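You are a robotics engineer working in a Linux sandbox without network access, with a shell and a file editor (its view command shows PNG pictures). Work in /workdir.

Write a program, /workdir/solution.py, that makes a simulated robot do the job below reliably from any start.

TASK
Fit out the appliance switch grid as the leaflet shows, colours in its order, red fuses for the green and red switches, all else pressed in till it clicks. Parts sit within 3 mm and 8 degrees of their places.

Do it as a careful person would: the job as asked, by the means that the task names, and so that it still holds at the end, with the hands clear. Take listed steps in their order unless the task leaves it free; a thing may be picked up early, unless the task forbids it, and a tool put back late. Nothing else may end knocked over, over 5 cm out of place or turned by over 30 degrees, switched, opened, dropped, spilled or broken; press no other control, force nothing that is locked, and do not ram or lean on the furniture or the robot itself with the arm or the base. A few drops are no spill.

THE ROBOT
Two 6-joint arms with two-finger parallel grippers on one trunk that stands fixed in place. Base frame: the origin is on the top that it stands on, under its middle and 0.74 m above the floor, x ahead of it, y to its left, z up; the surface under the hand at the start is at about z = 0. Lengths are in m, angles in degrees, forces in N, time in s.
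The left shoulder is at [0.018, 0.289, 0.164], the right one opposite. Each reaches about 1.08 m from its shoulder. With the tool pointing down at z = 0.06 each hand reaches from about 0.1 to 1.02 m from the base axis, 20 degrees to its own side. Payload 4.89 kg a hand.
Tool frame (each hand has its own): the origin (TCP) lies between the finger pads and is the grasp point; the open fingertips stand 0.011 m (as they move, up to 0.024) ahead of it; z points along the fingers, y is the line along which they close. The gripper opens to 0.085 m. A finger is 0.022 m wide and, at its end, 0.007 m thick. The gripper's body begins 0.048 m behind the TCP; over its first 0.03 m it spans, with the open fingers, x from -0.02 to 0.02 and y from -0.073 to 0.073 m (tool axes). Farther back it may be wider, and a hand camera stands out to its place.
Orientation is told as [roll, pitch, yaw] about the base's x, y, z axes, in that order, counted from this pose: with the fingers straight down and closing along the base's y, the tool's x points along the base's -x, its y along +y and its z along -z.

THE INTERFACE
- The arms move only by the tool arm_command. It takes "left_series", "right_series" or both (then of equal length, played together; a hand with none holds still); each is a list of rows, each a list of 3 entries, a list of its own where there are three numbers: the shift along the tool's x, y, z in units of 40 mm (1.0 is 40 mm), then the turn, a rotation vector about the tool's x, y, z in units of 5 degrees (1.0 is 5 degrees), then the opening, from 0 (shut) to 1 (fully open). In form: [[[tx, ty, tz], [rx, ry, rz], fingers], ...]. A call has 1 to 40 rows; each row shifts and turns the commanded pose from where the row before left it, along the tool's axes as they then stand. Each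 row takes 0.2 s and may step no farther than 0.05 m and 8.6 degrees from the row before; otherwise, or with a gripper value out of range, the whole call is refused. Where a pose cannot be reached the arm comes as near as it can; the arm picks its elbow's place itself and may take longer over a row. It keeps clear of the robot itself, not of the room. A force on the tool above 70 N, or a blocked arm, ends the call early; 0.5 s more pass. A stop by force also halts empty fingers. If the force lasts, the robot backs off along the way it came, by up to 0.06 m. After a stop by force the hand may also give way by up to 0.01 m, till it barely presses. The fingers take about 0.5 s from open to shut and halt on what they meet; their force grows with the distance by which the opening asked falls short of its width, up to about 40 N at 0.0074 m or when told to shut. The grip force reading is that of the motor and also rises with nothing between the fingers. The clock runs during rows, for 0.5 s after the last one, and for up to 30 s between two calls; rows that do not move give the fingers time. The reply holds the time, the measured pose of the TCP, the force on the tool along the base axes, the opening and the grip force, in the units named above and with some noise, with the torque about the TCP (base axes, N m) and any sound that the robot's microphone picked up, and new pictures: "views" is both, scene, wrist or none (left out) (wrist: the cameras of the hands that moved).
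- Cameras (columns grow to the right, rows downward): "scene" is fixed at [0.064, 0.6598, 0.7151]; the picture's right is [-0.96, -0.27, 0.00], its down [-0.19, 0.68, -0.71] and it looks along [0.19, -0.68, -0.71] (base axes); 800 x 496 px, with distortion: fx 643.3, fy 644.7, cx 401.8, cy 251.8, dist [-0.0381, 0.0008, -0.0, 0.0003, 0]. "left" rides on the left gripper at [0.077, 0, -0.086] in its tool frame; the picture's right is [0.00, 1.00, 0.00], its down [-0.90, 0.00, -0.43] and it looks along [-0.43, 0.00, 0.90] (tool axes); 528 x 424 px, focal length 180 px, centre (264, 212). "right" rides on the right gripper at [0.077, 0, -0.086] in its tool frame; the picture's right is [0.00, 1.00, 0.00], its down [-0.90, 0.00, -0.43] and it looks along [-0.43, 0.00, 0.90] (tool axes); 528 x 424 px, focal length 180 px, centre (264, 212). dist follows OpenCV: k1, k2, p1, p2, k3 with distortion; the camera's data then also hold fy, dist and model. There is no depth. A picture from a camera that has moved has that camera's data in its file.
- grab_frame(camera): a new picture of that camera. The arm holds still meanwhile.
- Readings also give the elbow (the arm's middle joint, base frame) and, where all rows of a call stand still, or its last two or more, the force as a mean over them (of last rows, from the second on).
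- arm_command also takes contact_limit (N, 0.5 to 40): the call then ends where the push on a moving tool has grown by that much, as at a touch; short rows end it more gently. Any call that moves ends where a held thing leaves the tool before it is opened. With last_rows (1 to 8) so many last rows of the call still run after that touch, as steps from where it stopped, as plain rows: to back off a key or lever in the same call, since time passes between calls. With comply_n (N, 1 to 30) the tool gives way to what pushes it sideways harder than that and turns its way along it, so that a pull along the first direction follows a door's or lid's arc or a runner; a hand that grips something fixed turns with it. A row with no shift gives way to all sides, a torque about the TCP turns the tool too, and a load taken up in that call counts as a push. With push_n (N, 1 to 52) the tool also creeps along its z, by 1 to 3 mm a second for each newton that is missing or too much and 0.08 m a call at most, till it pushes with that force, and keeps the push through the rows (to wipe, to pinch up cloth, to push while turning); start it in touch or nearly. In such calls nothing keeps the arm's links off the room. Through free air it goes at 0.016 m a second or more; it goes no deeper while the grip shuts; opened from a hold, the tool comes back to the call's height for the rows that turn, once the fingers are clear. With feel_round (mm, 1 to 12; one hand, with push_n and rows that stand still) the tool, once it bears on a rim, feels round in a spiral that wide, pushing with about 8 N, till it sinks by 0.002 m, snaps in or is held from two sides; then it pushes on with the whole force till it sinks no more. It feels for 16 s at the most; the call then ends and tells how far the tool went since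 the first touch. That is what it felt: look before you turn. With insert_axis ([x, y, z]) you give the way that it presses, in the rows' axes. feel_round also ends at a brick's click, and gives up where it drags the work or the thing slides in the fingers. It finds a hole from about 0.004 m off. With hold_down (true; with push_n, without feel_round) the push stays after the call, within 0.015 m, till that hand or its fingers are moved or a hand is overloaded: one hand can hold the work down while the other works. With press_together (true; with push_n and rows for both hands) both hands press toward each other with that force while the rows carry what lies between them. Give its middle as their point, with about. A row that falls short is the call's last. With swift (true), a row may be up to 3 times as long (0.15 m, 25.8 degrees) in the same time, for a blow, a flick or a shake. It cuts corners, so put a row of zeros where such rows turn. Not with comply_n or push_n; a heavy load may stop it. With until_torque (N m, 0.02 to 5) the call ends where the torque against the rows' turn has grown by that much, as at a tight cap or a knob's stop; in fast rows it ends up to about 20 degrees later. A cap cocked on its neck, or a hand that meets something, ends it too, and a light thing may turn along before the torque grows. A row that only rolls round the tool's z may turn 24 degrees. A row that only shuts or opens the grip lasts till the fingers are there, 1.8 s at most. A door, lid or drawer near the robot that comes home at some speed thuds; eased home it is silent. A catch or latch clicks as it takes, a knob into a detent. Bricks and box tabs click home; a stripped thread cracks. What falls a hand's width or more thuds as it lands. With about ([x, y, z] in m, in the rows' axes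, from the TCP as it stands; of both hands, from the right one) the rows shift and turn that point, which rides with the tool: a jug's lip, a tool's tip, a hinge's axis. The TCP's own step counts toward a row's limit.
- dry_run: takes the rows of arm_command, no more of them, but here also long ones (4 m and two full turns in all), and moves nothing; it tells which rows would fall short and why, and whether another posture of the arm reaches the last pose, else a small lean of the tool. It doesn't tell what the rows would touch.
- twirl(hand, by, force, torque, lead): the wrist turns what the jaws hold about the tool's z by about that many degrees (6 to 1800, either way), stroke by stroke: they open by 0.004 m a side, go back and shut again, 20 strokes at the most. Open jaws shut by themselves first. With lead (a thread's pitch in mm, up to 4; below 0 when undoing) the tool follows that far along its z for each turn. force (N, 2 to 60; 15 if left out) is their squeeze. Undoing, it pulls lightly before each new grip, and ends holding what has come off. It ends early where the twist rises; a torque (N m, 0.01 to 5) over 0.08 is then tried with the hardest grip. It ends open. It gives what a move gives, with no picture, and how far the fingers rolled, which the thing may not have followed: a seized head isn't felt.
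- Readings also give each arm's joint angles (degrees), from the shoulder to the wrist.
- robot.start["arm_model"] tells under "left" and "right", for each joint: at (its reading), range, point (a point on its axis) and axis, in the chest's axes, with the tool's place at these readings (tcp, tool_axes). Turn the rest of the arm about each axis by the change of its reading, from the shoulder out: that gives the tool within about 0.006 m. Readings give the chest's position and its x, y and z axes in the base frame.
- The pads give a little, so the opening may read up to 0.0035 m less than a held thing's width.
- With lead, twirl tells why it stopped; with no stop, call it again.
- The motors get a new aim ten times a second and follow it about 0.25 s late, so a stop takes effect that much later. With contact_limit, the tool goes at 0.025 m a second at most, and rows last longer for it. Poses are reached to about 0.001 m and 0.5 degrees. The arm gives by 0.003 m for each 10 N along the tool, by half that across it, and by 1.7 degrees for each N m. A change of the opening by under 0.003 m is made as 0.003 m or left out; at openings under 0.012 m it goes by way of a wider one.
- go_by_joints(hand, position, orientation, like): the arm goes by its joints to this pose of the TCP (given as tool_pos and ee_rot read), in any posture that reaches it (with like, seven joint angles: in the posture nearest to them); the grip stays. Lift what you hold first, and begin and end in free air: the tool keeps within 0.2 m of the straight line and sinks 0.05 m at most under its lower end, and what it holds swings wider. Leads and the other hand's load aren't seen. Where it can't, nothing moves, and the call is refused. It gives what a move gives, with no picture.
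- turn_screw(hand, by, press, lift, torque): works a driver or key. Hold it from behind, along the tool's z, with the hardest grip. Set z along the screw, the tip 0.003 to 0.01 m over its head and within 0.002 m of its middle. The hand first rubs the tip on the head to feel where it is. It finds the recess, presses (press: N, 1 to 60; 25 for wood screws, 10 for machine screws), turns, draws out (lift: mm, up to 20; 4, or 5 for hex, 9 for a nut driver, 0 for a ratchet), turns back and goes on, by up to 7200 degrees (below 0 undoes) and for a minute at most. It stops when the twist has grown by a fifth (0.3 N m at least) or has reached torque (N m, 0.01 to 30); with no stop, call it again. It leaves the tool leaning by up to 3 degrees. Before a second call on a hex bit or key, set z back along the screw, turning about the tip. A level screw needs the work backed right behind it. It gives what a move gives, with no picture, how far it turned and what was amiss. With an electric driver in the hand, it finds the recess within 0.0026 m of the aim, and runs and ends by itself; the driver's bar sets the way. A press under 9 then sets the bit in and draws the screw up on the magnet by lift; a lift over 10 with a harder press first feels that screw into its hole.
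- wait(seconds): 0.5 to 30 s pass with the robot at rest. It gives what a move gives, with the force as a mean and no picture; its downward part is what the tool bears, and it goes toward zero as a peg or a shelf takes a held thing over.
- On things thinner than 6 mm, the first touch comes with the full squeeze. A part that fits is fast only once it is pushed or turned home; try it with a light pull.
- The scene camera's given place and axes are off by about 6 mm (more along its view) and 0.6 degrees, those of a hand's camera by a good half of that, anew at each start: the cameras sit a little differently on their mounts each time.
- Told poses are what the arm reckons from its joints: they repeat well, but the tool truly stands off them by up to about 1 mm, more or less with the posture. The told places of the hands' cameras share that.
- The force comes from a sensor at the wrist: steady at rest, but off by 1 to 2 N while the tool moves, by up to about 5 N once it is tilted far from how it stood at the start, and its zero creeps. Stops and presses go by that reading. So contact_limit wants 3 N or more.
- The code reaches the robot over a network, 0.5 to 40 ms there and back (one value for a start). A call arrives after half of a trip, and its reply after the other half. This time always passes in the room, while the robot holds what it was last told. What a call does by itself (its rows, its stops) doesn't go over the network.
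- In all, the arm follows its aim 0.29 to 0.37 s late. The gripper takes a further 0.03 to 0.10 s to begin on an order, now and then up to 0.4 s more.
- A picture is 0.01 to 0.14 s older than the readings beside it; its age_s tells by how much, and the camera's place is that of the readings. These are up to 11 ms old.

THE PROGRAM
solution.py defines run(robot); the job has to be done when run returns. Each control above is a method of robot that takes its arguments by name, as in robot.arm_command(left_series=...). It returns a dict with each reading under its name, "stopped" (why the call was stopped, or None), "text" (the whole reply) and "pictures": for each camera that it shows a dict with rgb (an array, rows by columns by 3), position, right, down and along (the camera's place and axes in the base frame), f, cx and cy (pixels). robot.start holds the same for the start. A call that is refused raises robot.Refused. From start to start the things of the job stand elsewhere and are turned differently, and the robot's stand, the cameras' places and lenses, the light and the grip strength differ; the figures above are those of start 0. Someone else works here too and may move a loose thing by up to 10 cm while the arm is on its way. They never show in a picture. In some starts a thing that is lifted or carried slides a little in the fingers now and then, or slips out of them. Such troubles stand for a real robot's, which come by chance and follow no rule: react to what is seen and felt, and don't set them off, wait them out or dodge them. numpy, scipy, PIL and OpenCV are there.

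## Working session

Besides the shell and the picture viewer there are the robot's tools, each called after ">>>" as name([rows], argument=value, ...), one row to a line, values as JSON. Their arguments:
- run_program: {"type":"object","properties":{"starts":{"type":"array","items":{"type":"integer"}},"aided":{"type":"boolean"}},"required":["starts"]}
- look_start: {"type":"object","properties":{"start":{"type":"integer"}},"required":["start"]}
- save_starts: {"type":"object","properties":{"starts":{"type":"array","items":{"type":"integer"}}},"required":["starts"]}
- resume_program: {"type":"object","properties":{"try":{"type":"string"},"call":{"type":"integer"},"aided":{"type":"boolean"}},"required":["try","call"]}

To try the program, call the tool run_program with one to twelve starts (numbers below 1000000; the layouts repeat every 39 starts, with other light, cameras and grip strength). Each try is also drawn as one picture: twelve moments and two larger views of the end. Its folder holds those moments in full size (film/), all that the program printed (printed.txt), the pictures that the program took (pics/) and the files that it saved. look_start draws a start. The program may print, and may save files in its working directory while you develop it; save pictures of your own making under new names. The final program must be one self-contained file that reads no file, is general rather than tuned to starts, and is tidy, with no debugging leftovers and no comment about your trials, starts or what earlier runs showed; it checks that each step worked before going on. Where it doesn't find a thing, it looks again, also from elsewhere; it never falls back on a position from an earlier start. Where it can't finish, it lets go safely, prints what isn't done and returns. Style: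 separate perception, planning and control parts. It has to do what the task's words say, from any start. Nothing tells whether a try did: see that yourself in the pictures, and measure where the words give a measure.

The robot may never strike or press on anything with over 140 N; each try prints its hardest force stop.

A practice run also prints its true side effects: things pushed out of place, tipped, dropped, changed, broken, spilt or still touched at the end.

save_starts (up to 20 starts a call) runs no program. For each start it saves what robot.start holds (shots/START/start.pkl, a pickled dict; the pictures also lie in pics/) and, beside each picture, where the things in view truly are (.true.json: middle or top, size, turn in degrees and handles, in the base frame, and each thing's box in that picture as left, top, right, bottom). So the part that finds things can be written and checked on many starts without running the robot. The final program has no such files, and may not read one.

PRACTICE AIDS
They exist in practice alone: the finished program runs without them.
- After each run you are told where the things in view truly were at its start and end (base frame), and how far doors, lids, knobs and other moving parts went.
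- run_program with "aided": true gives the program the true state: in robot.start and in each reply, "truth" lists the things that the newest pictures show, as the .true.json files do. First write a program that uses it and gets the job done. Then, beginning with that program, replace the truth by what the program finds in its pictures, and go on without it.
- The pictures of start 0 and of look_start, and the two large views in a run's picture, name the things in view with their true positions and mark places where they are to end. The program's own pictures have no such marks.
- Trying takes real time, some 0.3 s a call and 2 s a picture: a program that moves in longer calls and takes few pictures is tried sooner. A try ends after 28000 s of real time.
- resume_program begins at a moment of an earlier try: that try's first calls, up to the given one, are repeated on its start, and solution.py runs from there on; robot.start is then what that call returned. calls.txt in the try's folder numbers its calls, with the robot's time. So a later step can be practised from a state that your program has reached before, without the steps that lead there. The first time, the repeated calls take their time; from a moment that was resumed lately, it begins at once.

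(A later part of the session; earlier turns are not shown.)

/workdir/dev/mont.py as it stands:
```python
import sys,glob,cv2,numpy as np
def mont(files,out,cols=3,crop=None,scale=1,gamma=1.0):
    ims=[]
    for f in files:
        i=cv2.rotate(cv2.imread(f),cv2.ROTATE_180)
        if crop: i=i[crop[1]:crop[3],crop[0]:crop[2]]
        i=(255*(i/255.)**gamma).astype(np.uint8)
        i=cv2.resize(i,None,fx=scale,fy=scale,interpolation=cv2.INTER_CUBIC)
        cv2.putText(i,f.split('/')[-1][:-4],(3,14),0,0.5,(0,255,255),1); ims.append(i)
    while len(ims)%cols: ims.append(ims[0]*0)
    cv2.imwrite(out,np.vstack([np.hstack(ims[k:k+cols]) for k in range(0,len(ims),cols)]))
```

>>> run_program(starts=[14], aided=true)

```text
start 14: the program ran to its end; ended at 100 s after 57 calls; force stops 0; side effects: none; picture: runs/010_start14/film.png
truly, at the start (base frame, m): brown fuse middle [0.24, -0.199, 0.025], turned -90.0 degrees; red fuse middle [0.24, -0.241, 0.025], turned -90.0 degrees; blue fridge switch middle [0.245, 0.227, 0.034], turned -90.0 degrees; fuse holder middle [0.297, 0.146, 0.024], turned 13.0 degrees; fuse cap middle [0.458, 0.037, 0.021], turned -4.0 degrees; green hood switch middle [0.157, 0.124, 0.013], turned 71.0 degrees; fuse holder middle [0.309, 0.206, 0.024], turned 21.0 degrees; fuse cap middle [0.203, 0.123, 0.021], turned 89.0 degrees; yellow washer switch middle [0.245, 0.273, 0.034], turned -90.0 degrees; fuse holder middle [0.18, 0.192, 0.019], turned -115.0 degrees; fuse cap middle [0.286, -0.202, 0.021], turned 92.0 degrees; red hob switch middle [0.245, 0.181, 0.034], turned -90.0 degrees; fuse holder middle [0.344, 0.275, 0.024], turned -69.0 degrees; fuse cap middle [0.272, -0.244, 0.021], turned 71.0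 degrees; cover plate middle [0.41, 0.21, 0.024], turned -90.0 degrees; cover plate middle [0.41, -0.19, 0.024], turned -90.0 degrees
truly, at the end (base frame, m): brown fuse middle [0.24, -0.157, 0.025], turned -90.0 degrees; red fuse middle [0.24, -0.115, 0.025], turned -90.0 degrees; brown fuse middle [0.24, -0.199, 0.025], turned -90.0 degrees; red fuse middle [0.24, -0.241, 0.025], turned -90.0 degrees; blue fridge switch middle [0.242, 0.051, 0.046], turned -89.0 degrees; fuse holder middle [0.297, 0.146, 0.024], turned 13.0 degrees; fuse cap middle [0.458, 0.037, 0.021], turned -4.0 degrees; green hood switch middle [0.157, 0.124, 0.013], turned 71.0 degrees; fuse holder middle [0.309, 0.206, 0.024], turned 21.0 degrees; fuse cap middle [0.203, 0.123, 0.021], turned 89.0 degrees; yellow washer switch middle [0.243, -0.005, 0.046], turned -90.0 degrees; fuse holder middle [0.18, 0.194, 0.019], turned -125.0 degrees; fuse cap middle [0.286, -0.202, 0.021], turned 92.0 degrees; red hob switch middle [0.243, -0.033, 0.046], turned -90.0 degrees; fuse holder middle [0.344, 0.276, 0.024], turned -69.0 degrees; fuse cap middle [0.272, -0.244, 0.021], turned 71.0 degrees
w lies on the row's line, as far along as the tool got
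touch [242.8  52.8  88.6] [-0.3, -0.1, 90.4] [ 1.2 -0.6 -4.4] [-0.03, 0.1, 0.02] 0.0299 46.4 ["stopped in row 6 (right hand): the force on the tool changed by as much as was asked; the commanded pose now lies on the row's line, as far along as the tool got"]
push [243.1  53.7  74.5] [-0.2, -0.3, 90.5] [-9.5 -9.8 45.6] [-0.37, 0.42, 0.02] 0.0299 46.6 ['heard: snap']
push [243.2  53.8  74.5] [-0.2, -0.3, 90.5] [-9.5 -9.8 45.6] [-0.34, 0.39, 0.04] 0.0299 47.0 []
open [243.2  53.8  74.5] [-0.1, -0.3, 90.5] [0.4 0.4 0.1] [-0.05, 0.07, 0.04] 0.0367 0.1 []
    blue fridge switch [0.243, 0.053, 0.046] -90.0 0 [0.024, 0.068]
    green hood switch [0.157, 0.124, 0.013] 71.0 87 [-0.001, 0.027]
    yellow washer switch [0.245, 0.273, 0.034] -90.0 0 [0.012, 0.056]
    red hob switch [0.243, -0.031, 0.046] -90.0 0 [0.024, 0.068]
at [244.8 273.   63.2] [-0.2, -0.2, 90.1] [ 0.1 -0.1 -0.3] [0.01, 0.03, 0.03] 0.0435 0.1 []
shut [244.8 273.   63.5] [-0.2, -0.3, 90.1] [ 0.2  0.  -0.2] [0.03, 0.0, 0.02] 0.0299 46.6 []
lifted [245.4 272.6 143.2] [0.3, 0.1, 90.1] [ 0.1 -0.9 -1. ] [0.13, 0.01, -0.01] 0.0299 46.3 []
hover [245.1  -6.6 106.1] [-0.1, -0.2, 89.6] [ 0.2 -0.5 -0.2] [0.06, 0.02, 0.03] 0.0299 46.8 []
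stopped stopped in row 3 (right hand): the force on the tool changed by as much as was asked; the commanded pose now lies on the row's line, as far along as the tool got
touch [245.1  -6.6 104.5] [-0.1, -0.2, 89.6] [ 1.4 -0.3  0.6] [0.04, 0.21, 0.02] 0.0299 47.0 ["stopped in row 3 (right hand): the force on the tool changed by as much as was asked; the commanded pose now lies on the row's line, as far along as the tool got"]
stopped stopped in row 10 (right hand): it sank and bears again, or is held from two sides; the commanded pose is now the measured one
feel [242.4  -4.3  77.1] [0.0, -0.1, 89.5] [ 1.6  0.7 -0.9] [0.08, 0.16, -0.01] 0.0299 46.5 ['the right tool went since the first touch: [-0.0026, 0.0021, -0.0274]', 'heard: snap', 'stopped in row 10 (right hand): it sank and bears again, or is held from two sides; the commanded pose is now the measured one']
open [242.4  -4.4  78.2] [0.0, -0.1, 89.5] [ 0.6 -0.4 -0.2] [0.06, 0.07, 0.03] 0.0367 0.1 []
    blue fridge switch [0.242, 0.051, 0.046] -89.0 0 [0.024, 0.068]
    green hood switch [0.157, 0.124, 0.013] 71.0 87 [-0.001, 0.027]
    yellow washer switch [0.243, -0.005, 0.046] -90.0 0 [0.024, 0.068]
    red hob switch [0.243, -0.033, 0.046] -90.0 0 [0.024, 0.068]
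```

```bash
cd /workdir; cat runs/010*/printed.txt | cut -c1-420;  python3 -c "
import sys; sys.path.insert(0,'dev')
from mont import *
f=sorted(glob.glob('runs/010*/pics/*.png'))[3:]; print(len(f))
mont(f,'view/a.png',5,(114,80,414,330),1.25)
"
```

```text
at [245.5 180.9  62.9] [0.1, -0.1, 90.4] [ 0.1 -0.3 -0.4] [0.04, 0.0, 0.02] 0.0439 0.1 []
shut [245.5 180.9  63.1] [0.0, -0.1, 90.4] [ 0.3 -0.3 -0.2] [0.03, 0.01, 0.01] 0.0299 46.5 []
lifted [244.9 181.6 143.2] [-0.3, 0.3, 89.9] [ 0.8 -0.5 -0.3] [0.06, 0.09, 0.01] 0.0299 46.8 []
hover [241.9 -32.1 105.7] [-0.2, -0.3, 90.0] [ 0.8 -0.6 -0.1] [0.07, 0.11, 0.01] 0.0299 47.0 []
d [241.6 -32.  103.4] [-0.2, -0.3, 90.0] [ 0.2 -0.1 -0.6] [-0.02, 0.02, 0.01] 0.0299 46.8 []
d [241.8 -31.9 101.2] [-0.2, -0.3, 90.0] [-0.1  0.  -0.4] [-0.02, -0.02, 0.01] 0.0299 47.0 []
d [241.7 -32.2  99.2] [-0.2, -0.3, 90.0] [ 0.4  0.2 -0.5] [-0.03, 0.05, 0.01] 0.0299 46.5 []
d [241.6 -32.   97.6] [-0.2, -0.3, 90.0] [ 0.3  0.  -0.6] [-0.01, 0.06, 0.02] 0.0299 46.5 []
d [241.6 -32.3  95.2] [-0.2, -0.3, 90.0] [ 0.3 -0.4  0.2] [0.05, 0.01, 0.04] 0.0299 46.8 []
d [241.8 -32.3  93.4] [-0.2, -0.3, 90.0] [ 0.1  0.1 -0.3] [-0.04, -0.01, 0.04] 0.0299 46.5 []
d [241.7 -32.3  91.7] [-0.2, -0.3, 90.0] [ 0.2 -0.2  1.4] [-0.14, 0.05, 0.02] 0.0299 46.7 []
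d [241.8 -32.2  91.1] [-0.2, -0.3, 90.0] [-0.4 -0.6  3.6] [-0.1, 0.03, 0.0] 0.0299 46.6 []
d [241.7 -32.2  90.3] [-0.2, -0.3, 90.0] [-0.5 -0.9  6.8] [-0.13, 0.09, -0.01] 0.0299 47.0 []
d [241.9 -32.1  87. ] [-0.2, -0.3, 90.0] [-0.6 -1.7  5.9] [-0.03, 0.11, 0.02] 0.0299 46.1 []
d [241.7 -32.   85.4] [-0.2, -0.3, 90.0] [-0.8 -1.6  5.6] [-0.05, 0.05, 0.02] 0.0299 46.2 []
d [241.8 -32.1  84. ] [-0.2, -0.2, 90.0] [-1.2 -2.4  8.5] [-0.05, 0.11, 0.03] 0.0299 45.8 []
d [241.9 -32.1  83.6] [-0.1, -0.2, 90.0] [-1.7 -2.7 11.7] [-0.1, 0.14, 0.01] 0.0299 46.4 []
d [242.  -32.1  83.1] [-0.1, -0.2, 90.0] [-2.4 -3.3 15.6] [-0.14, 0.13, 0.03] 0.0299 46.3 []
d [242.1 -31.9  82.4] [-0.1, -0.2, 90.0] [-3.  -4.2 19.6] [-0.15, 0.16, 0.02] 0.0299 46.4 []
d [242.  -31.9  81.5] [-0.1, -0.2, 90.0] [-3.3 -4.6 23.1] [-0.19, 0.22, 0.03] 0.0299 46.9 []
d [241.9 -31.8  78.4] [-0.1, -0.2, 90.0] [-2.3 -3.9 18.7] [-0.09, 0.16, 0.03] 0.0299 46.9 []
d [242.1 -31.8  76.1] [-0.2, -0.2, 90.0] [-2.4 -4.1 18. ] [-0.02, 0.13, 0.02] 0.0299 46.3 ['heard: snap']
d [242.  -31.7  75. ] [-0.1, -0.2, 90.0] [-3.1 -4.4 22.3] [-0.13, 0.17, 0.03] 0.0299 46.2 []
d [242.1 -31.6  74.9] [0.0, -0.1, 90.0] [-3.2 -5.1 26. ] [-0.16, 0.25, 0.03] 0.0299 46.6 []
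d [242.2 -31.5  74.9] [-0.1, -0.2, 89.9] [-4.6 -6.6 31.4] [-0.16, 0.25, 0.01] 0.0299 47.0 []
d [242.2 -31.4  74.8] [-0.2, -0.3, 89.9] [-5.8 -7.8 36.9] [-0.12, 0.2, -0.01] 0.0299 46.3 []
open [242.2 -31.4  74.9] [-0.2, -0.3, 89.9] [ 0.3 -0.4  0.5] [0.06, 0.01, 0.03] 0.0367 0.0 []
    blue fridge switch [0.245, 0.227, 0.034] -90.0 0 [0.012, 0.056]
    green hood switch [0.157, 0.124, 0.013] 71.0 87 [-0.001, 0.027]
    yellow washer switch [0.245, 0.273, 0.034] -90.0 0 [0.012, 0.056]
    red hob switch [0.242, -0.031, 0.046] -90.0 0 [0.024, 0.068]
at [245.1 227.2  63. ] [0.1, -0.4, 89.9] [ 0.4 -0.2  0. ] [0.01, 0.06, 0.02] 0.0435 0.0 []
shut [245.1 227.2  63.1] [0.1, -0.4, 89.9] [ 0.5 -0.2  0.4] [0.0, 0.08, 0.02] 0.0299 47.1 []
lifted [245.2 227.7 143.4] [0.1, 0.1, 89.9] [ 0.6 -0.3 -1.2] [0.04, 0.1, 0.0] 0.0299 47.0 []
hover [243.1  52.7 105.4] [-0.3, -0.2, 90.4] [ 0.4 -0.1 -0.8] [0.02, 0.04, 0.01] 0.0299 46.5 []
stopped stopped in row 6 (right hand): the force on the tool changed by as much as was asked; the commanded pose now lies on the row's line, as far along as the tool got
touch [242.8  52.8  88.6] [-0.3, -0.1, 90.4] [ 1.2 -0.6 -4.4] [-0.03, 0.1, 0.02] 0.0299 46.4 ["stopped in row 6 (right hand): the force on the tool changed by as much as was asked; the commanded pose now lies on the row's line, as far along as the tool got"]
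push [243.1  53.7  74.5] [-0.2, -0.3, 90.5] [-9.5 -9.8 45.6] [-0.37, 0.42, 0.02] 0.0299 46.6 ['heard: snap']
push [243.2  53.8  74.5] [-0.2, -0.3, 90.5] [-9.5 -9.8 45.6] [-0.34, 0.39, 0.04] 0.0299 47.0 []
open [243.2  53.8  74.5] [-0.1, -0.3, 90.5] [0.4 0.4 0.1] [-0.05, 0.07, 0.04] 0.0367 0.1 []
    blue fridge switch [0.243, 0.053, 0.046] -90.0 0 [0.024, 0.068]
    green hood switch [0.157, 0.124, 0.013] 71.0 87 [-0.001, 0.027]
    yellow washer switch [0.245, 0.273, 0.034] -90.0 0 [0.012, 0.056]
    red hob switch [0.243, -0.031, 0.046] -90.0 0 [0.024, 0.068]
at [244.8 273.   63.2] [-0.2, -0.2, 90.1] [ 0.1 -0.1 -0.3] [0.01, 0.03, 0.03] 0.0435 0.1 []
shut [244.8 273.   63.5] [-0.2, -0.3, 90.1] [ 0.2  0.  -0.2] [0.03, 0.0, 0.02] 0.0299 46.6 []
lifted [245.4 272.6 143.2] [0.3, 0.1, 90.1] [ 0.1 -0.9 -1. ] [0.13, 0.01, -0.01] 0.0299 46.3 []
hover [245.1  -6.6 106.1] [-0.1, -0.2, 89.6] [ 0.2 -0.5 -0.2] [0.06, 0.02, 0.03] 0.0299 46.8 []
stopped stopped in row 3 (right hand): the force on the tool changed by as much as was asked; the commanded pose now lies on the row's line, as far along as the tool got
touch [245.1  -6.6 104.5] [-0.1, -0.2, 89.6] [ 1.4 -0.3  0.6] [0.04, 0.21, 0.02] 0.0299 47.0 ["stopped in row 3 (right hand): the force on the tool changed by as much as was asked; the commanded pose now lies on the row's line, as far along as the tool got"]
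stopped stopped in row 10 (right hand): it sank and bears again, or is held from two sides; the commanded pose is now the measured one
feel [242.4  -4.3  77.1] [0.0, -0.1, 89.5] [ 1.6  0.7 -0.9] [0.08, 0.16, -0.01] 0.0299 46.5 ['the right tool went since the first touch: [-0.0026, 0.0021, -0.0274]', 'heard: snap', 'stopped in row 10 (right hand): it sank and bears again, or is held from two sides; the commanded pose is now the measured one']
open [242.4  -4.4  78.2] [0.0, -0.1, 89.5] [ 0.6 -0.4 -0.2] [0.06, 0.07, 0.03] 0.0367 0.1 []
    blue fridge switch [0.242, 0.051, 0.046] -89.0 0 [0.024, 0.068]
    green hood switch [0.157, 0.124, 0.013] 71.0 87 [-0.001, 0.027]
    yellow washer switch [0.243, -0.005, 0.046] -90.0 0 [0.024, 0.068]
    red hob switch [0.243, -0.033, 0.046] -90.0 0 [0.024, 0.068]
13
```

View /workdir/view/a.png

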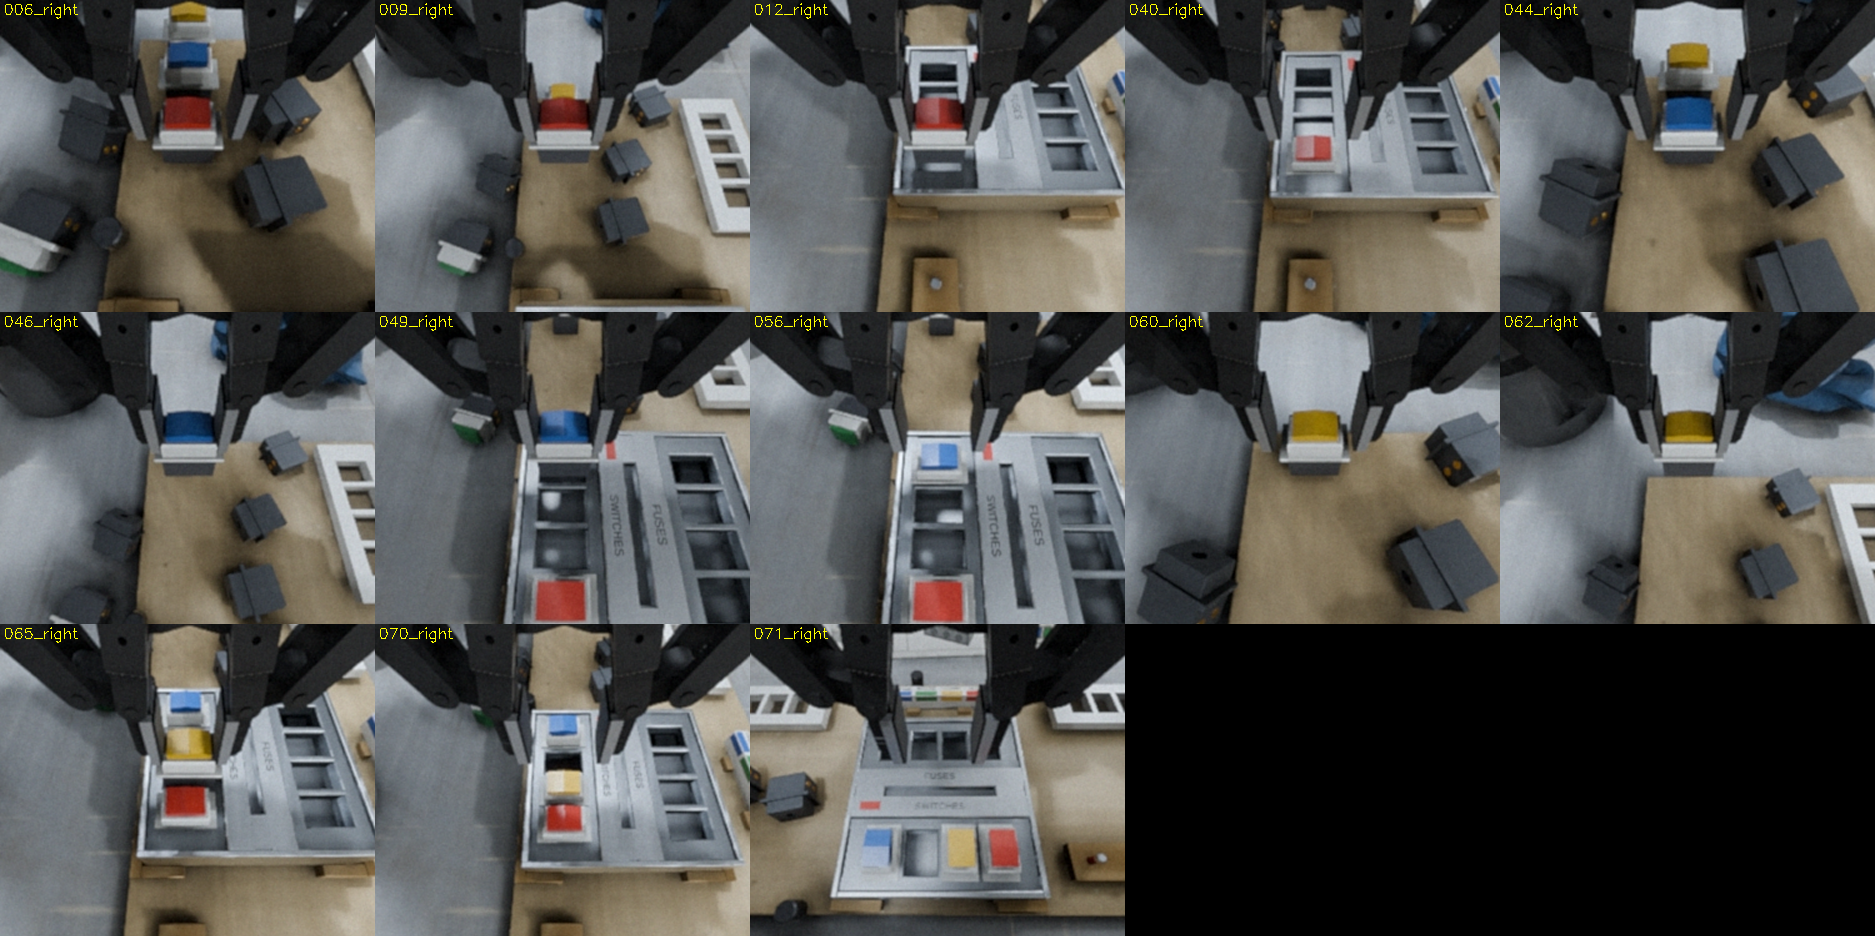

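```bash
cd /workdir; ls; ls dev src runs view; cat src/a_head.py; cat dev/arm0.py; cat dev/exp1.py
```

```text
dev
pics
runs
shots
solution.py
src
start0
view
dev:
arm0.py
ba.py
base.py
exp1.py
fitcol.py
kin.py
layout.py
mont.py
rect.py
sheet.py
truths.py

runs:
002_start1
004_start0
005_start1
006_start1
007_start1
008_start1
009_start14
010_start14

src:
a_head.py

view:
a.png
b.png
c.png
d.png
s1.png
s2.png
s3.png
s4.png
import itertools
import math
from dataclasses import dataclass, field

import cv2
import numpy as np
from scipy import ndimage
from scipy.optimize import least_squares
from scipy.spatial.transform import Rotation

# ----------------------------------------------------------------------------
# Geometry: poses are 4 x 4 matrices, lengths are metres, angles are degrees
# ----------------------------------------------------------------------------

MM = 0.001
X, Y, Z = np.eye(3)
TOOL_DOWN = np.diag([-1.0, 1.0, -1.0])


def pose(position=(0, 0, 0), rotation=None):
    result = np.eye(4)
    result[:3, 3] = position
    if rotation is not None:
        result[:3, :3] = rotation
    return result


def turn(axis, degrees):
    return Rotation.from_rotvec(np.asarray(axis, float) * math.radians(degrees)).as_matrix()


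def inverse(T):
    return pose(-T[:3, :3].T @ T[:3, 3], T[:3, :3].T)


def apply(T, points):
    return np.asarray(points) @ T[:3, :3].T + T[:3, 3]


def shifted(T, offset):
    return pose(T[:3, 3] + offset, T[:3, :3])


def unit(v):
    return v / np.maximum(np.linalg.norm(v, axis=-1, keepdims=True), 1e-12)


def yaw_of(T):
    return math.degrees(math.atan2(T[1, 0], T[0, 0]))


def difference(A, B):
    """Distance and angle between two poses."""
    cosine = (np.trace(A[:3, :3].T @ B[:3, :3]) - 1) / 2
    return np.linalg.norm(A[:3, 3] - B[:3, 3]), math.degrees(math.acos(np.clip(cosine, -1, 1)))


def blend(A, B, count):
    """Poses on the straight way from A to B, without A and with B."""
    spin = Rotation.from_matrix(B[:3, :3] @ A[:3, :3].T).as_rotvec()
    share = np.arange(1, count + 1)[:, None] / count
    poses = np.tile(np.eye(4), (count, 1, 1))
    poses[:, :3, :3] = Rotation.from_rotvec(share * spin).as_matrix() @ A[:3, :3]
    poses[:, :3, 3] = A[:3, 3] + share * (B[:3, 3] - A[:3, 3])
    return poses


def tool_axes(yaw=0.0, pitch=0.0, roll=0.0):
    return turn(Z, yaw) @ turn(Y, pitch) @ turn(X, roll) @ TOOL_DOWN


SHOULDER=np.array([0.06,0.42,0.164]); A2,A3,D4,D5,D6=0.425,0.392,0.134,0.1,0.242
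LIM=np.array([[-170,170],[-95,112],[2,164],[-66,273],[-170,170],[-175,175.]])
def mirror(side): return np.array([1,1 if side=='left' else -1,1.])
def chain(q,side):
    q1,q2,q3,q4,q5,q6=np.radians(np.moveaxis(np.atleast_2d(q),-1,0))[...,None]
    u=np.cos(q1)*X-np.sin(q1)*Y; w=-np.sin(q1)*X-np.cos(q1)*Y
    el=SHOULDER+A2*(np.sin(q2)*u+np.cos(q2)*Z); w1=el+A3*(np.sin(q2+q3)*u+np.cos(q2+q3)*Z)
    ph=q2+q3-q4; d=np.cos(ph)*u-np.sin(ph)*Z; n=-np.sin(ph)*u-np.cos(ph)*Z
    w2=w1+D4*w; w3=w2+D5*d; z=n*np.sin(q5)+w*np.cos(q5)
    x=-d*np.cos(q6)+np.cross(z,d)*np.sin(q6)
    m=mirror(side); sh=SHOULDER+0*el
    T=np.tile(np.eye(4),(len(el),1,1)); T[:,:3,0]=x*m; T[:,:3,2]=z*m; T[:,:3,1]=np.cross(z*m,x*m); T[:,:3,3]=(w3+D6*z)*m
    caps=[(sh-0.13*Z,sh-0.1*Z,0.075),(sh-0.1*Z,sh+0.02*Z,0.06),(sh+0.04*w,sh+0.16*w,0.06),(sh+0.138*w,el+0.138*w,0.05),(el+0.02*w,el+0.16*w,0.06),
          (el+0.007*w,w1+0.007*w,0.042),(w1-0.013*w,w2,0.042),(w2-0.02*d,w3,0.042),(w3-0.02*z,w3+0.15*z,0.042)]
    return T,[(a*m,b*m,r) for a,b,r in caps]
def fk(q,side): return chain(q,side)[0]
def ik(T,side):
    T=np.asarray(T).reshape(-1,4,4); m=mirror(side)
    x,z,p=T[:,:3,0]*m,T[:,:3,2]*m,T[:,:3,3]*m
    dot=lambda a,b:(a*b).sum(-1)
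    c=p-D6*z-SHOULDER
    with np.errstate(invalid='ignore'):
        q1=np.arctan2(-c[:,1],c[:,0])-np.arcsin(D4/np.hypot(c[:,0],c[:,1]))
        u=np.cos(q1)[:,None]*X-np.sin(q1)[:,None]*Y; w=np.cross(u,Z)
        q5=np.arccos(dot(z,w)); ph=np.arctan2(-dot(z,u),-z[:,2]); d=np.cos(ph)[:,None]*u-np.sin(ph)[:,None]*Z
        t=c-D5*d; a,h=dot(t,u),t[:,2]
        q3=np.arccos((a*a+h*h-A2**2-A3**2)/(2*A2*A3)); q2=np.arctan2(a,h)-np.arctan2(A3*np.sin(q3),A2+A3*np.cos(q3))
    q6=np.arctan2(dot(x,np.cross(z,d)),-dot(x,d))
    return np.degrees(np.stack([q1,q2,q3,q2+q3-ph,q5,q6],1))
def rows_of(start,poses,opening):
    rows=[]; A=start
    for B in poses:
        D=inverse(A)@B
        rows.append([list(D[:3,3]/0.04),list(Rotation.from_matrix(D[:3,:3]).as_rotvec(degrees=True)/5),opening]); A=B
    return rows
def read_pose(r,side): 
    a=r[side+'_ee_rot']; return pose(r[side+'_tool_pos'],tool_axes(a[2],a[1],a[0]))
def read_q(r,side): return np.delete(r[side+'_joint angles'],2)
def dense(start,poses,step=0.045,ang=8.0):
    out=[]; A=start
    for B in poses:
        d,a=difference(A,B); out+=list(blend(A,B,max(1,math.ceil(d/step),math.ceil(a/ang)))); A=B
    return out
CAM=np.array([0.077,0,-0.086])
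class Hand:
    def __init__(s,robot,side):
        s.robot=robot; s.side=side; s.opening=1.0; s.read(robot.start)
    def read(s,r): s.r=r; s.T=read_pose(r,s.side); s.q=read_q(r,s.side); s.F=np.array(r[s.side+'_ft_force']); s.gap=r[s.side+'_finger_gap']
    def send(s,rows,**kw):
        while rows:
            r=s.robot.arm_command(**{s.side+'_series':rows[:40]},**{k:v for k,v in kw.items() if k!='views' or len(rows)<=40}); rows=rows[40:]
            s.read(r)
            if r['stopped']: print('stopped',r['stopped']); break
        return r
    def line(s,*poses,step=0.045,ang=8.0,rest=2,**kw):
        return s.send(rows_of(s.T,dense(s.T,poses,step,ang),s.opening)+[[[0,0,0],[0,0,0],s.opening]]*rest,**kw)
    def joints(s,q,rest=2,**kw):
        n=max(1,int(np.abs(q-s.q).max()/4)+1)
        P=fk(s.q+(q-s.q)*np.arange(1,n+1)[:,None]/n,s.side)
        return s.line(*P,rest=rest,**kw)
    def go(s,T,**kw):
        q=ik(T,s.side)[0]
        assert np.all(q>LIM[:,0]) and np.all(q<LIM[:,1]),q
        r=s.joints(q,**kw)
        d,a=difference(s.T,T)
        if d>0.004 or a>1.5: print('MISSED',d,a,np.round(q),r['text'][-400:])
        return r
    def cam(s,c,R,**kw): return s.go(pose(np.array(c)-R@CAM,R),**kw)
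    def settle(s,T,n=3,tol=0.15*MM):
        for i in range(n):
            d,a=difference(s.T,T)
            if d<tol and a<0.15: break
            s.line(T,rest=2)
    def grip(s,gap,rest=3,**kw):
        s.opening=float(np.clip(gap/0.085,0,1))
        return s.send([[[0,0,0],[0,0,0],s.opening]]*rest,**kw)
def tip(g): return 0.011-0.043+math.sqrt(0.0571**2-(g/2-0.005)**2)
def extra(r): return [l for l in r['text'].split('\n') if not l.startswith(('left_','right_','chest','clock')) and 'joints allow' not in l]
def st(H,tag=''): print(tag,np.round(H.T[:3,3]*1000,1),H.r[H.side+'_ee_rot'],H.F,H.r[H.side+'_ft_torque'],H.gap,H.r[H.side+'_finger_force'],extra(H.r))
def down(H,d,n=None,**kw):
    n=n or max(1,int(abs(d)/0.004))
    return H.send([[[0,0,d/0.04/n],[0,0,0],H.opening]]*n,**kw)
def still(H,n=3,**kw): return H.send([[[0,0,0],[0,0,0],H.opening]]*n,**kw)
def pick(H,x,y,ztip,w,yaw=90):
    H.opening=(w+0.014)/0.085
    H.go(pose((x,y,0.15),tool_axes(yaw))); T=pose((x,y,ztip+tip(w)),tool_axes(yaw)); H.line(shifted(T,Z*0.03)); H.line(T,views='wrist'); st(H,'at')
    H.grip(0); st(H,'shut'); H.line(shifted(T,Z*0.08),views='wrist'); st(H,'lifted')
def truth(r,name):
    for t in r.get('truth',[]):
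        if name in t['name']: print('   ',t['name'],t['centre'],t['yaw'],t['tilt'],t['foot_top_z'])
```

```bash
cd /workdir; cat dev/truths.py dev/mont.py dev/ba.py dev/rect.py dev/fitcol.py; cat solution.py | tail -90
```

```text
import json,glob,sys
def load(s):
    T={}
    for c in ('scene','left','right'):
        d=json.load(open(f'shots/{s}/pics/000_{c}.true.json'))
        for t in d['things']:
            T[(t['name'],tuple(t['centre']))]=t
    return list(T.values())
if __name__=='__main__':
    for s in map(int,sys.argv[1:]):
        print('---',s)
        for t in sorted(load(s),key=lambda t:t['name']):
            print(' ',t['name'],t['centre'],t['size'],t['yaw'],t['tilt'],t['foot_top_z'],{k:v for k,v in t.items() if k not in('name','centre','size','yaw','tilt','foot_top_z','box')} or '')
import sys,glob,cv2,numpy as np
def mont(files,out,cols=3,crop=None,scale=1,gamma=1.0):
    ims=[]
    for f in files:
        i=cv2.rotate(cv2.imread(f),cv2.ROTATE_180)
        if crop: i=i[crop[1]:crop[3],crop[0]:crop[2]]
        i=(255*(i/255.)**gamma).astype(np.uint8)
        i=cv2.resize(i,None,fx=scale,fy=scale,interpolation=cv2.INTER_CUBIC)
        cv2.putText(i,f.split('/')[-1][:-4],(3,14),0,0.5,(0,255,255),1); ims.append(i)
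    while len(ims)%cols: ims.append(ims[0]*0)
    cv2.imwrite(out,np.vstack([np.hstack(ims[k:k+cols]) for k in range(0,len(ims),cols)]))
exec(open('/workdir/src/a_head.py').read())
import json,glob,sys,pickle
def load(f):
    d=json.load(open(f[:-4]+'.json')); R=np.array([d['right'],d['down'],d['along']]).T
    U,_,V=np.linalg.svd(R)
    return dict(rgb=cv2.imread(f)[...,::-1].copy(),T=pose(d['position'],U@V),f=d['f'],c=np.array([d['cx'],d['cy']]),name=f.split('/')[-1][:-4])
def calib(files,free=8):
    V=[load(f) for f in files]
    sift=cv2.SIFT_create(contrastThreshold=0.02,enable_precise_upscale=True)
    mask=np.full((424,528),255,np.uint8); mask[235:]=0
    K=[sift.detectAndCompute(cv2.cvtColor(v['rgb'],cv2.COLOR_RGB2GRAY),mask) for v in V]
    bf=cv2.BFMatcher(); I=[];J=[];A=[];B=[]
    for i,j in itertools.combinations(range(len(V)),2):
        if np.linalg.norm(V[i]['T'][:3,3]-V[j]['T'][:3,3])<0.03: continue
        for m,n in bf.knnMatch(K[i][1],K[j][1],2):
            if m.distance<0.75*n.distance: I.append(i);J.append(j);A.append(K[i][0][m.queryIdx].pt);B.append(K[j][0][m.trainIdx].pt)
    I,J,A,B=map(np.array,(I,J,A,B)); Ts=np.array([v['T'] for v in V])
    def res(p,s=slice(None)):
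        p=np.r_[p,np.zeros(10-len(p))]
        T=Ts@pose(p[:3]*MM,Rotation.from_rotvec(p[3:6],degrees=True).as_matrix())
        def ray(k,uv):
            xy=(uv-V[0]['c']+0.5-p[8:10])/(V[0]['f']+p[6]); xy=xy*(1+p[7]*0.01*(xy**2).sum(1,keepdims=True))
            return unit(np.einsum('nij,nj->ni',T[k,:3,:3],np.c_[xy,np.ones(len(xy))]))
        a,b=ray(I[s],A[s]),ray(J[s],B[s]); t=unit(T[J[s],:3,3]-T[I[s],:3,3])
        e=(t*np.cross(a,b)).sum(1)
        return 180*e/np.sqrt((np.cross(t,a)**2).sum(1)+(np.cross(t,b)**2).sum(1))
    p=np.zeros(free); s=np.abs(res(p))<8
    for sc in (2,0.5,0.25):
        r=least_squares(res,p,args=(s,),loss='cauchy',f_scale=sc); p=r.x
    e=res(p); ok=np.abs(e)<1
    print(len(e),ok.sum(),'med',np.median(np.abs(e[ok])).round(3),p.round(2),'sd',(np.sqrt(np.diag(np.linalg.inv(r.jac.T@r.jac)))*0.3).round(2))
    return p
if __name__=='__main__':
    for run in ('009','004','005'):
        for side in ('left','right'):
            f=sorted(glob.glob(f'runs/{run}*/pics/*_{side}.png'))[1:]
            if len(f)>8:
                print(run,side)
                for free in (6,7,8,10): calib(f,free)
exec(open('/workdir/dev/ba.py').read().split("if __name__")[0])
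def cal(v,p):
    p=np.array(p); v=dict(v); v['T']=v['T']@pose(p[:3]*MM,Rotation.from_rotvec(p[3:6],degrees=True).as_matrix()); return v
def proj(v,P):
    q=apply(inverse(v['T']),P); return q[...,:2]/q[...,2:]*v['f']+v['c']-0.5
def rect(v,O,U,W,ur,wr,res):
    u,w=np.meshgrid(np.arange(*ur,res),np.arange(*wr,res))
    uv=proj(v,np.array(O)+u[...,None]*MM*np.array(U)+w[...,None]*MM*np.array(W)).astype(np.float32)
    return cv2.remap(v['rgb'],uv[...,0],uv[...,1],cv2.INTER_CUBIC)
def grid(im,ur,wr,res,step=10):
    im=np.ascontiguousarray(im[...,::-1]).astype(np.uint8)
    for u in range(int(math.ceil(ur[0]/step)*step),int(ur[1]),step):
        x=int(round((u-ur[0])/res)); cv2.putText(im,str(u),(x-8,12),0,0.4,(0,255,255),1)
        for w in range(int(math.ceil(wr[0]/step)*step),int(wr[1]),step):
            y=int(round((w-wr[0])/res)); cv2.drawMarker(im,(x,y),(0,255,0),0,5)
    for w in range(int(math.ceil(wr[0]/step)*step),int(wr[1]),step):
        cv2.putText(im,str(w),(0,int(round((w-wr[0])/res))+4),0,0.4,(0,255,255),1)
    return im
exec(open('src/a_head.py').read()); exec(open('dev/arm0.py').read())
import pickle,re,glob
d=pickle.load(open(glob.glob('runs/007*/dry.pkl')[0],'rb'))
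def sph(q,side):
    T,c=chain(q,side); T=T[0]; out=[]
    for a,b,r in c:
        out.append((a[0]+(b[0]-a[0])*np.linspace(0,1,25)[:,None],r))
    out.append((apply(T,[(0,y,z) for y in np.linspace(-.055,.055,7) for z in (-0.08,-0.06,-0.04)]),0.02))
    out.append((apply(T,[(0,y,z) for y in (-.046,.046) for z in (-0.02,0.0)]),0.012))
    out.append((apply(T,[(0.08,0,-0.095)]),0.025))
    return out
def dist(a,b): return np.linalg.norm(a[0][:,None]-b[0],axis=-1).min()-a[1]-b[1]
names='base sh uj ua ej fa w1 w2 fl body fing cam'.split()
other=sph(np.array([-60,0,80,80,90,0.]),'right')
mast=[(np.array([[0,0,z] for z in np.linspace(0,0.05,5)]),0.045),(np.array([[-0.05-0.2*t,0,0.05+0.8*t] for t in np.linspace(0,1,40)]),0.02)]
def best(q):
    s=sph(q,'left'); o=[]
    for i in range(6,12):
        for j in range(0,4): o.append((dist(s[i],s[j]),names[i],names[j]))
    for i in range(9,12): o.append((dist(s[i],s[5]),names[i],'fa'))
    for i in range(5,12):
        for j in range(12): o.append((dist(s[i],other[j]),names[i],'O'+names[j]))
        for j in range(2): o.append((dist(s[i],mast[j]),names[i],'mast%d'%j))
    return min(o)
bad=[];good=[]
for Q,t in d:
    m=re.search(r'row (\d+): ([^;]*);',t)
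    if m: q=Q[int(m[1])-1]; bad.append((best(q),m[2][-12:],q.round(),fk(q,'left')[0,:3,3].round(2)))
    else: good.append(best(Q[-1]))
for b in sorted(bad,key=lambda b:(b[0][2],b[0][1],b[0][0])): print('%.3f'%b[0][0],*b[0][1:],*b[1:])
print([('%.3f'%g[0],)+g[1:] for g in sorted(good)[:25]])
    with np.errstate(invalid='ignore'):
        q1=np.arctan2(-c[:,1],c[:,0])-np.arcsin(D4/np.hypot(c[:,0],c[:,1]))
        u=np.cos(q1)[:,None]*X-np.sin(q1)[:,None]*Y; w=np.cross(u,Z)
        q5=np.arccos(dot(z,w)); ph=np.arctan2(-dot(z,u),-z[:,2]); d=np.cos(ph)[:,None]*u-np.sin(ph)[:,None]*Z
        t=c-D5*d; a,h=dot(t,u),t[:,2]
        q3=np.arccos((a*a+h*h-A2**2-A3**2)/(2*A2*A3)); q2=np.arctan2(a,h)-np.arctan2(A3*np.sin(q3),A2+A3*np.cos(q3))
    q6=np.arctan2(dot(x,np.cross(z,d)),-dot(x,d))
    return np.degrees(np.stack([q1,q2,q3,q2+q3-ph,q5,q6],1))
def rows_of(start,poses,opening):
    rows=[]; A=start
    for B in poses:
        D=inverse(A)@B
        rows.append([list(D[:3,3]/0.04),list(Rotation.from_matrix(D[:3,:3]).as_rotvec(degrees=True)/5),opening]); A=B
    return rows
def read_pose(r,side): 
    a=r[side+'_ee_rot']; return pose(r[side+'_tool_pos'],tool_axes(a[2],a[1],a[0]))
def read_q(r,side): return np.delete(r[side+'_joint angles'],2)
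def dense(start,poses,step=0.045,ang=8.0):
    out=[]; A=start
    for B in poses:
        d,a=difference(A,B); out+=list(blend(A,B,max(1,math.ceil(d/step),math.ceil(a/ang)))); A=B
    return out
CAM=np.array([0.077,0,-0.086])
class Hand:
    def __init__(s,robot,side):
        s.robot=robot; s.side=side; s.opening=1.0; s.read(robot.start)
    def read(s,r): s.r=r; s.T=read_pose(r,s.side); s.q=read_q(r,s.side); s.F=np.array(r[s.side+'_ft_force']); s.gap=r[s.side+'_finger_gap']
    def send(s,rows,**kw):
        while rows:
            r=s.robot.arm_command(**{s.side+'_series':rows[:40]},**{k:v for k,v in kw.items() if k!='views' or len(rows)<=40}); rows=rows[40:]
            s.read(r)
            if r['stopped']: print('stopped',r['stopped']); break
        return r
    def line(s,*poses,step=0.045,ang=8.0,rest=2,**kw):
        return s.send(rows_of(s.T,dense(s.T,poses,step,ang),s.opening)+[[[0,0,0],[0,0,0],s.opening]]*rest,**kw)
    def joints(s,q,rest=2,**kw):
        n=max(1,int(np.abs(q-s.q).max()/4)+1)
        P=fk(s.q+(q-s.q)*np.arange(1,n+1)[:,None]/n,s.side)
        return s.line(*P,rest=rest,**kw)
    def go(s,T,**kw):
        q=ik(T,s.side)[0]
        assert np.all(q>LIM[:,0]) and np.all(q<LIM[:,1]),q
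        r=s.joints(q,**kw)
        d,a=difference(s.T,T)
        if d>0.004 or a>1.5: print('MISSED',d,a,np.round(q),r['text'][-400:])
        return r
    def cam(s,c,R,**kw): return s.go(pose(np.array(c)-R@CAM,R),**kw)
    def settle(s,T,n=3,tol=0.15*MM):
        for i in range(n):
            d,a=difference(s.T,T)
            if d<tol and a<0.15: break
            s.line(T,rest=2)
    def grip(s,gap,rest=3,**kw):
        s.opening=float(np.clip(gap/0.085,0,1))
        return s.send([[[0,0,0],[0,0,0],s.opening]]*rest,**kw)
def tip(g): return 0.011-0.043+math.sqrt(0.0571**2-(g/2-0.005)**2)
def extra(r): return [l for l in r['text'].split('\n') if not l.startswith(('left_','right_','chest','clock')) and 'joints allow' not in l]
def st(H,tag=''): print(tag,np.round(H.T[:3,3]*1000,1),H.r[H.side+'_ee_rot'],H.F,H.r[H.side+'_ft_torque'],H.gap,H.r[H.side+'_finger_force'],extra(H.r))
def down(H,d,n=None,**kw):
    n=n or max(1,int(abs(d)/0.004))
    return H.send([[[0,0,d/0.04/n],[0,0,0],H.opening]]*n,**kw)
def still(H,n=3,**kw): return H.send([[[0,0,0],[0,0,0],H.opening]]*n,**kw)
def pick(H,x,y,ztip,w,yaw=90):
    H.opening=(w+0.014)/0.085
    H.go(pose((x,y,0.15),tool_axes(yaw))); T=pose((x,y,ztip+tip(w)),tool_axes(yaw)); H.line(shifted(T,Z*0.03)); H.line(T,views='wrist'); st(H,'at')
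    H.grip(0); st(H,'shut'); H.line(shifted(T,Z*0.08),views='wrist'); st(H,'lifted')
def truth(r,name):
    for t in r.get('truth',[]):
        if name in t['name']: print('   ',t['name'],t['centre'],t['yaw'],t['tilt'],t['foot_top_z'])
def run(robot):
    L=Hand(robot,'left'); R=Hand(robot,'right')
    L.joints(np.array([45,-40,90,50,90,0.]))
    R.go(pose((0.35,-0.05,0.3),tool_axes(90)))
    for k,(y,ys,off) in enumerate(((0.181,-0.032,(0,0)),(0.227,0.052,(0.0012,0.0012)),(0.273,-0.004,(0.003,-0.002)))):
        pick(R,0.245,y,0.039,0.030)
        z0=0.039+tip(0.03)-0.012
        R.go(pose((0.242+off[0],ys+off[1],z0+0.07),tool_axes(90))); R.line(pose((0.242+off[0],ys+off[1],z0+0.054),tool_axes(90)),views='wrist'); st(R,'hover')
        if k==0:
            for i in range(22):
                down(R,0.002); st(R,'d')
                if abs(R.F[2])>45: break
        elif k==1:
            down(R,0.035,contact_limit=8); st(R,'touch')
            still(R,10,push_n=45); st(R,'push')
            still(R,10,push_n=45); st(R,'push')
        else:
            down(R,0.035,contact_limit=5); st(R,'touch')
            still(R,10,push_n=45,feel_round=4); st(R,'feel')
        R.grip(0.037); st(R,'open'); r=R.line(shifted(R.T,Z*0.05),views='wrist'); truth(r,'switch')
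    R.go(pose((0.29,0.01,0.13),tool_axes(0)),views='wrist')
```

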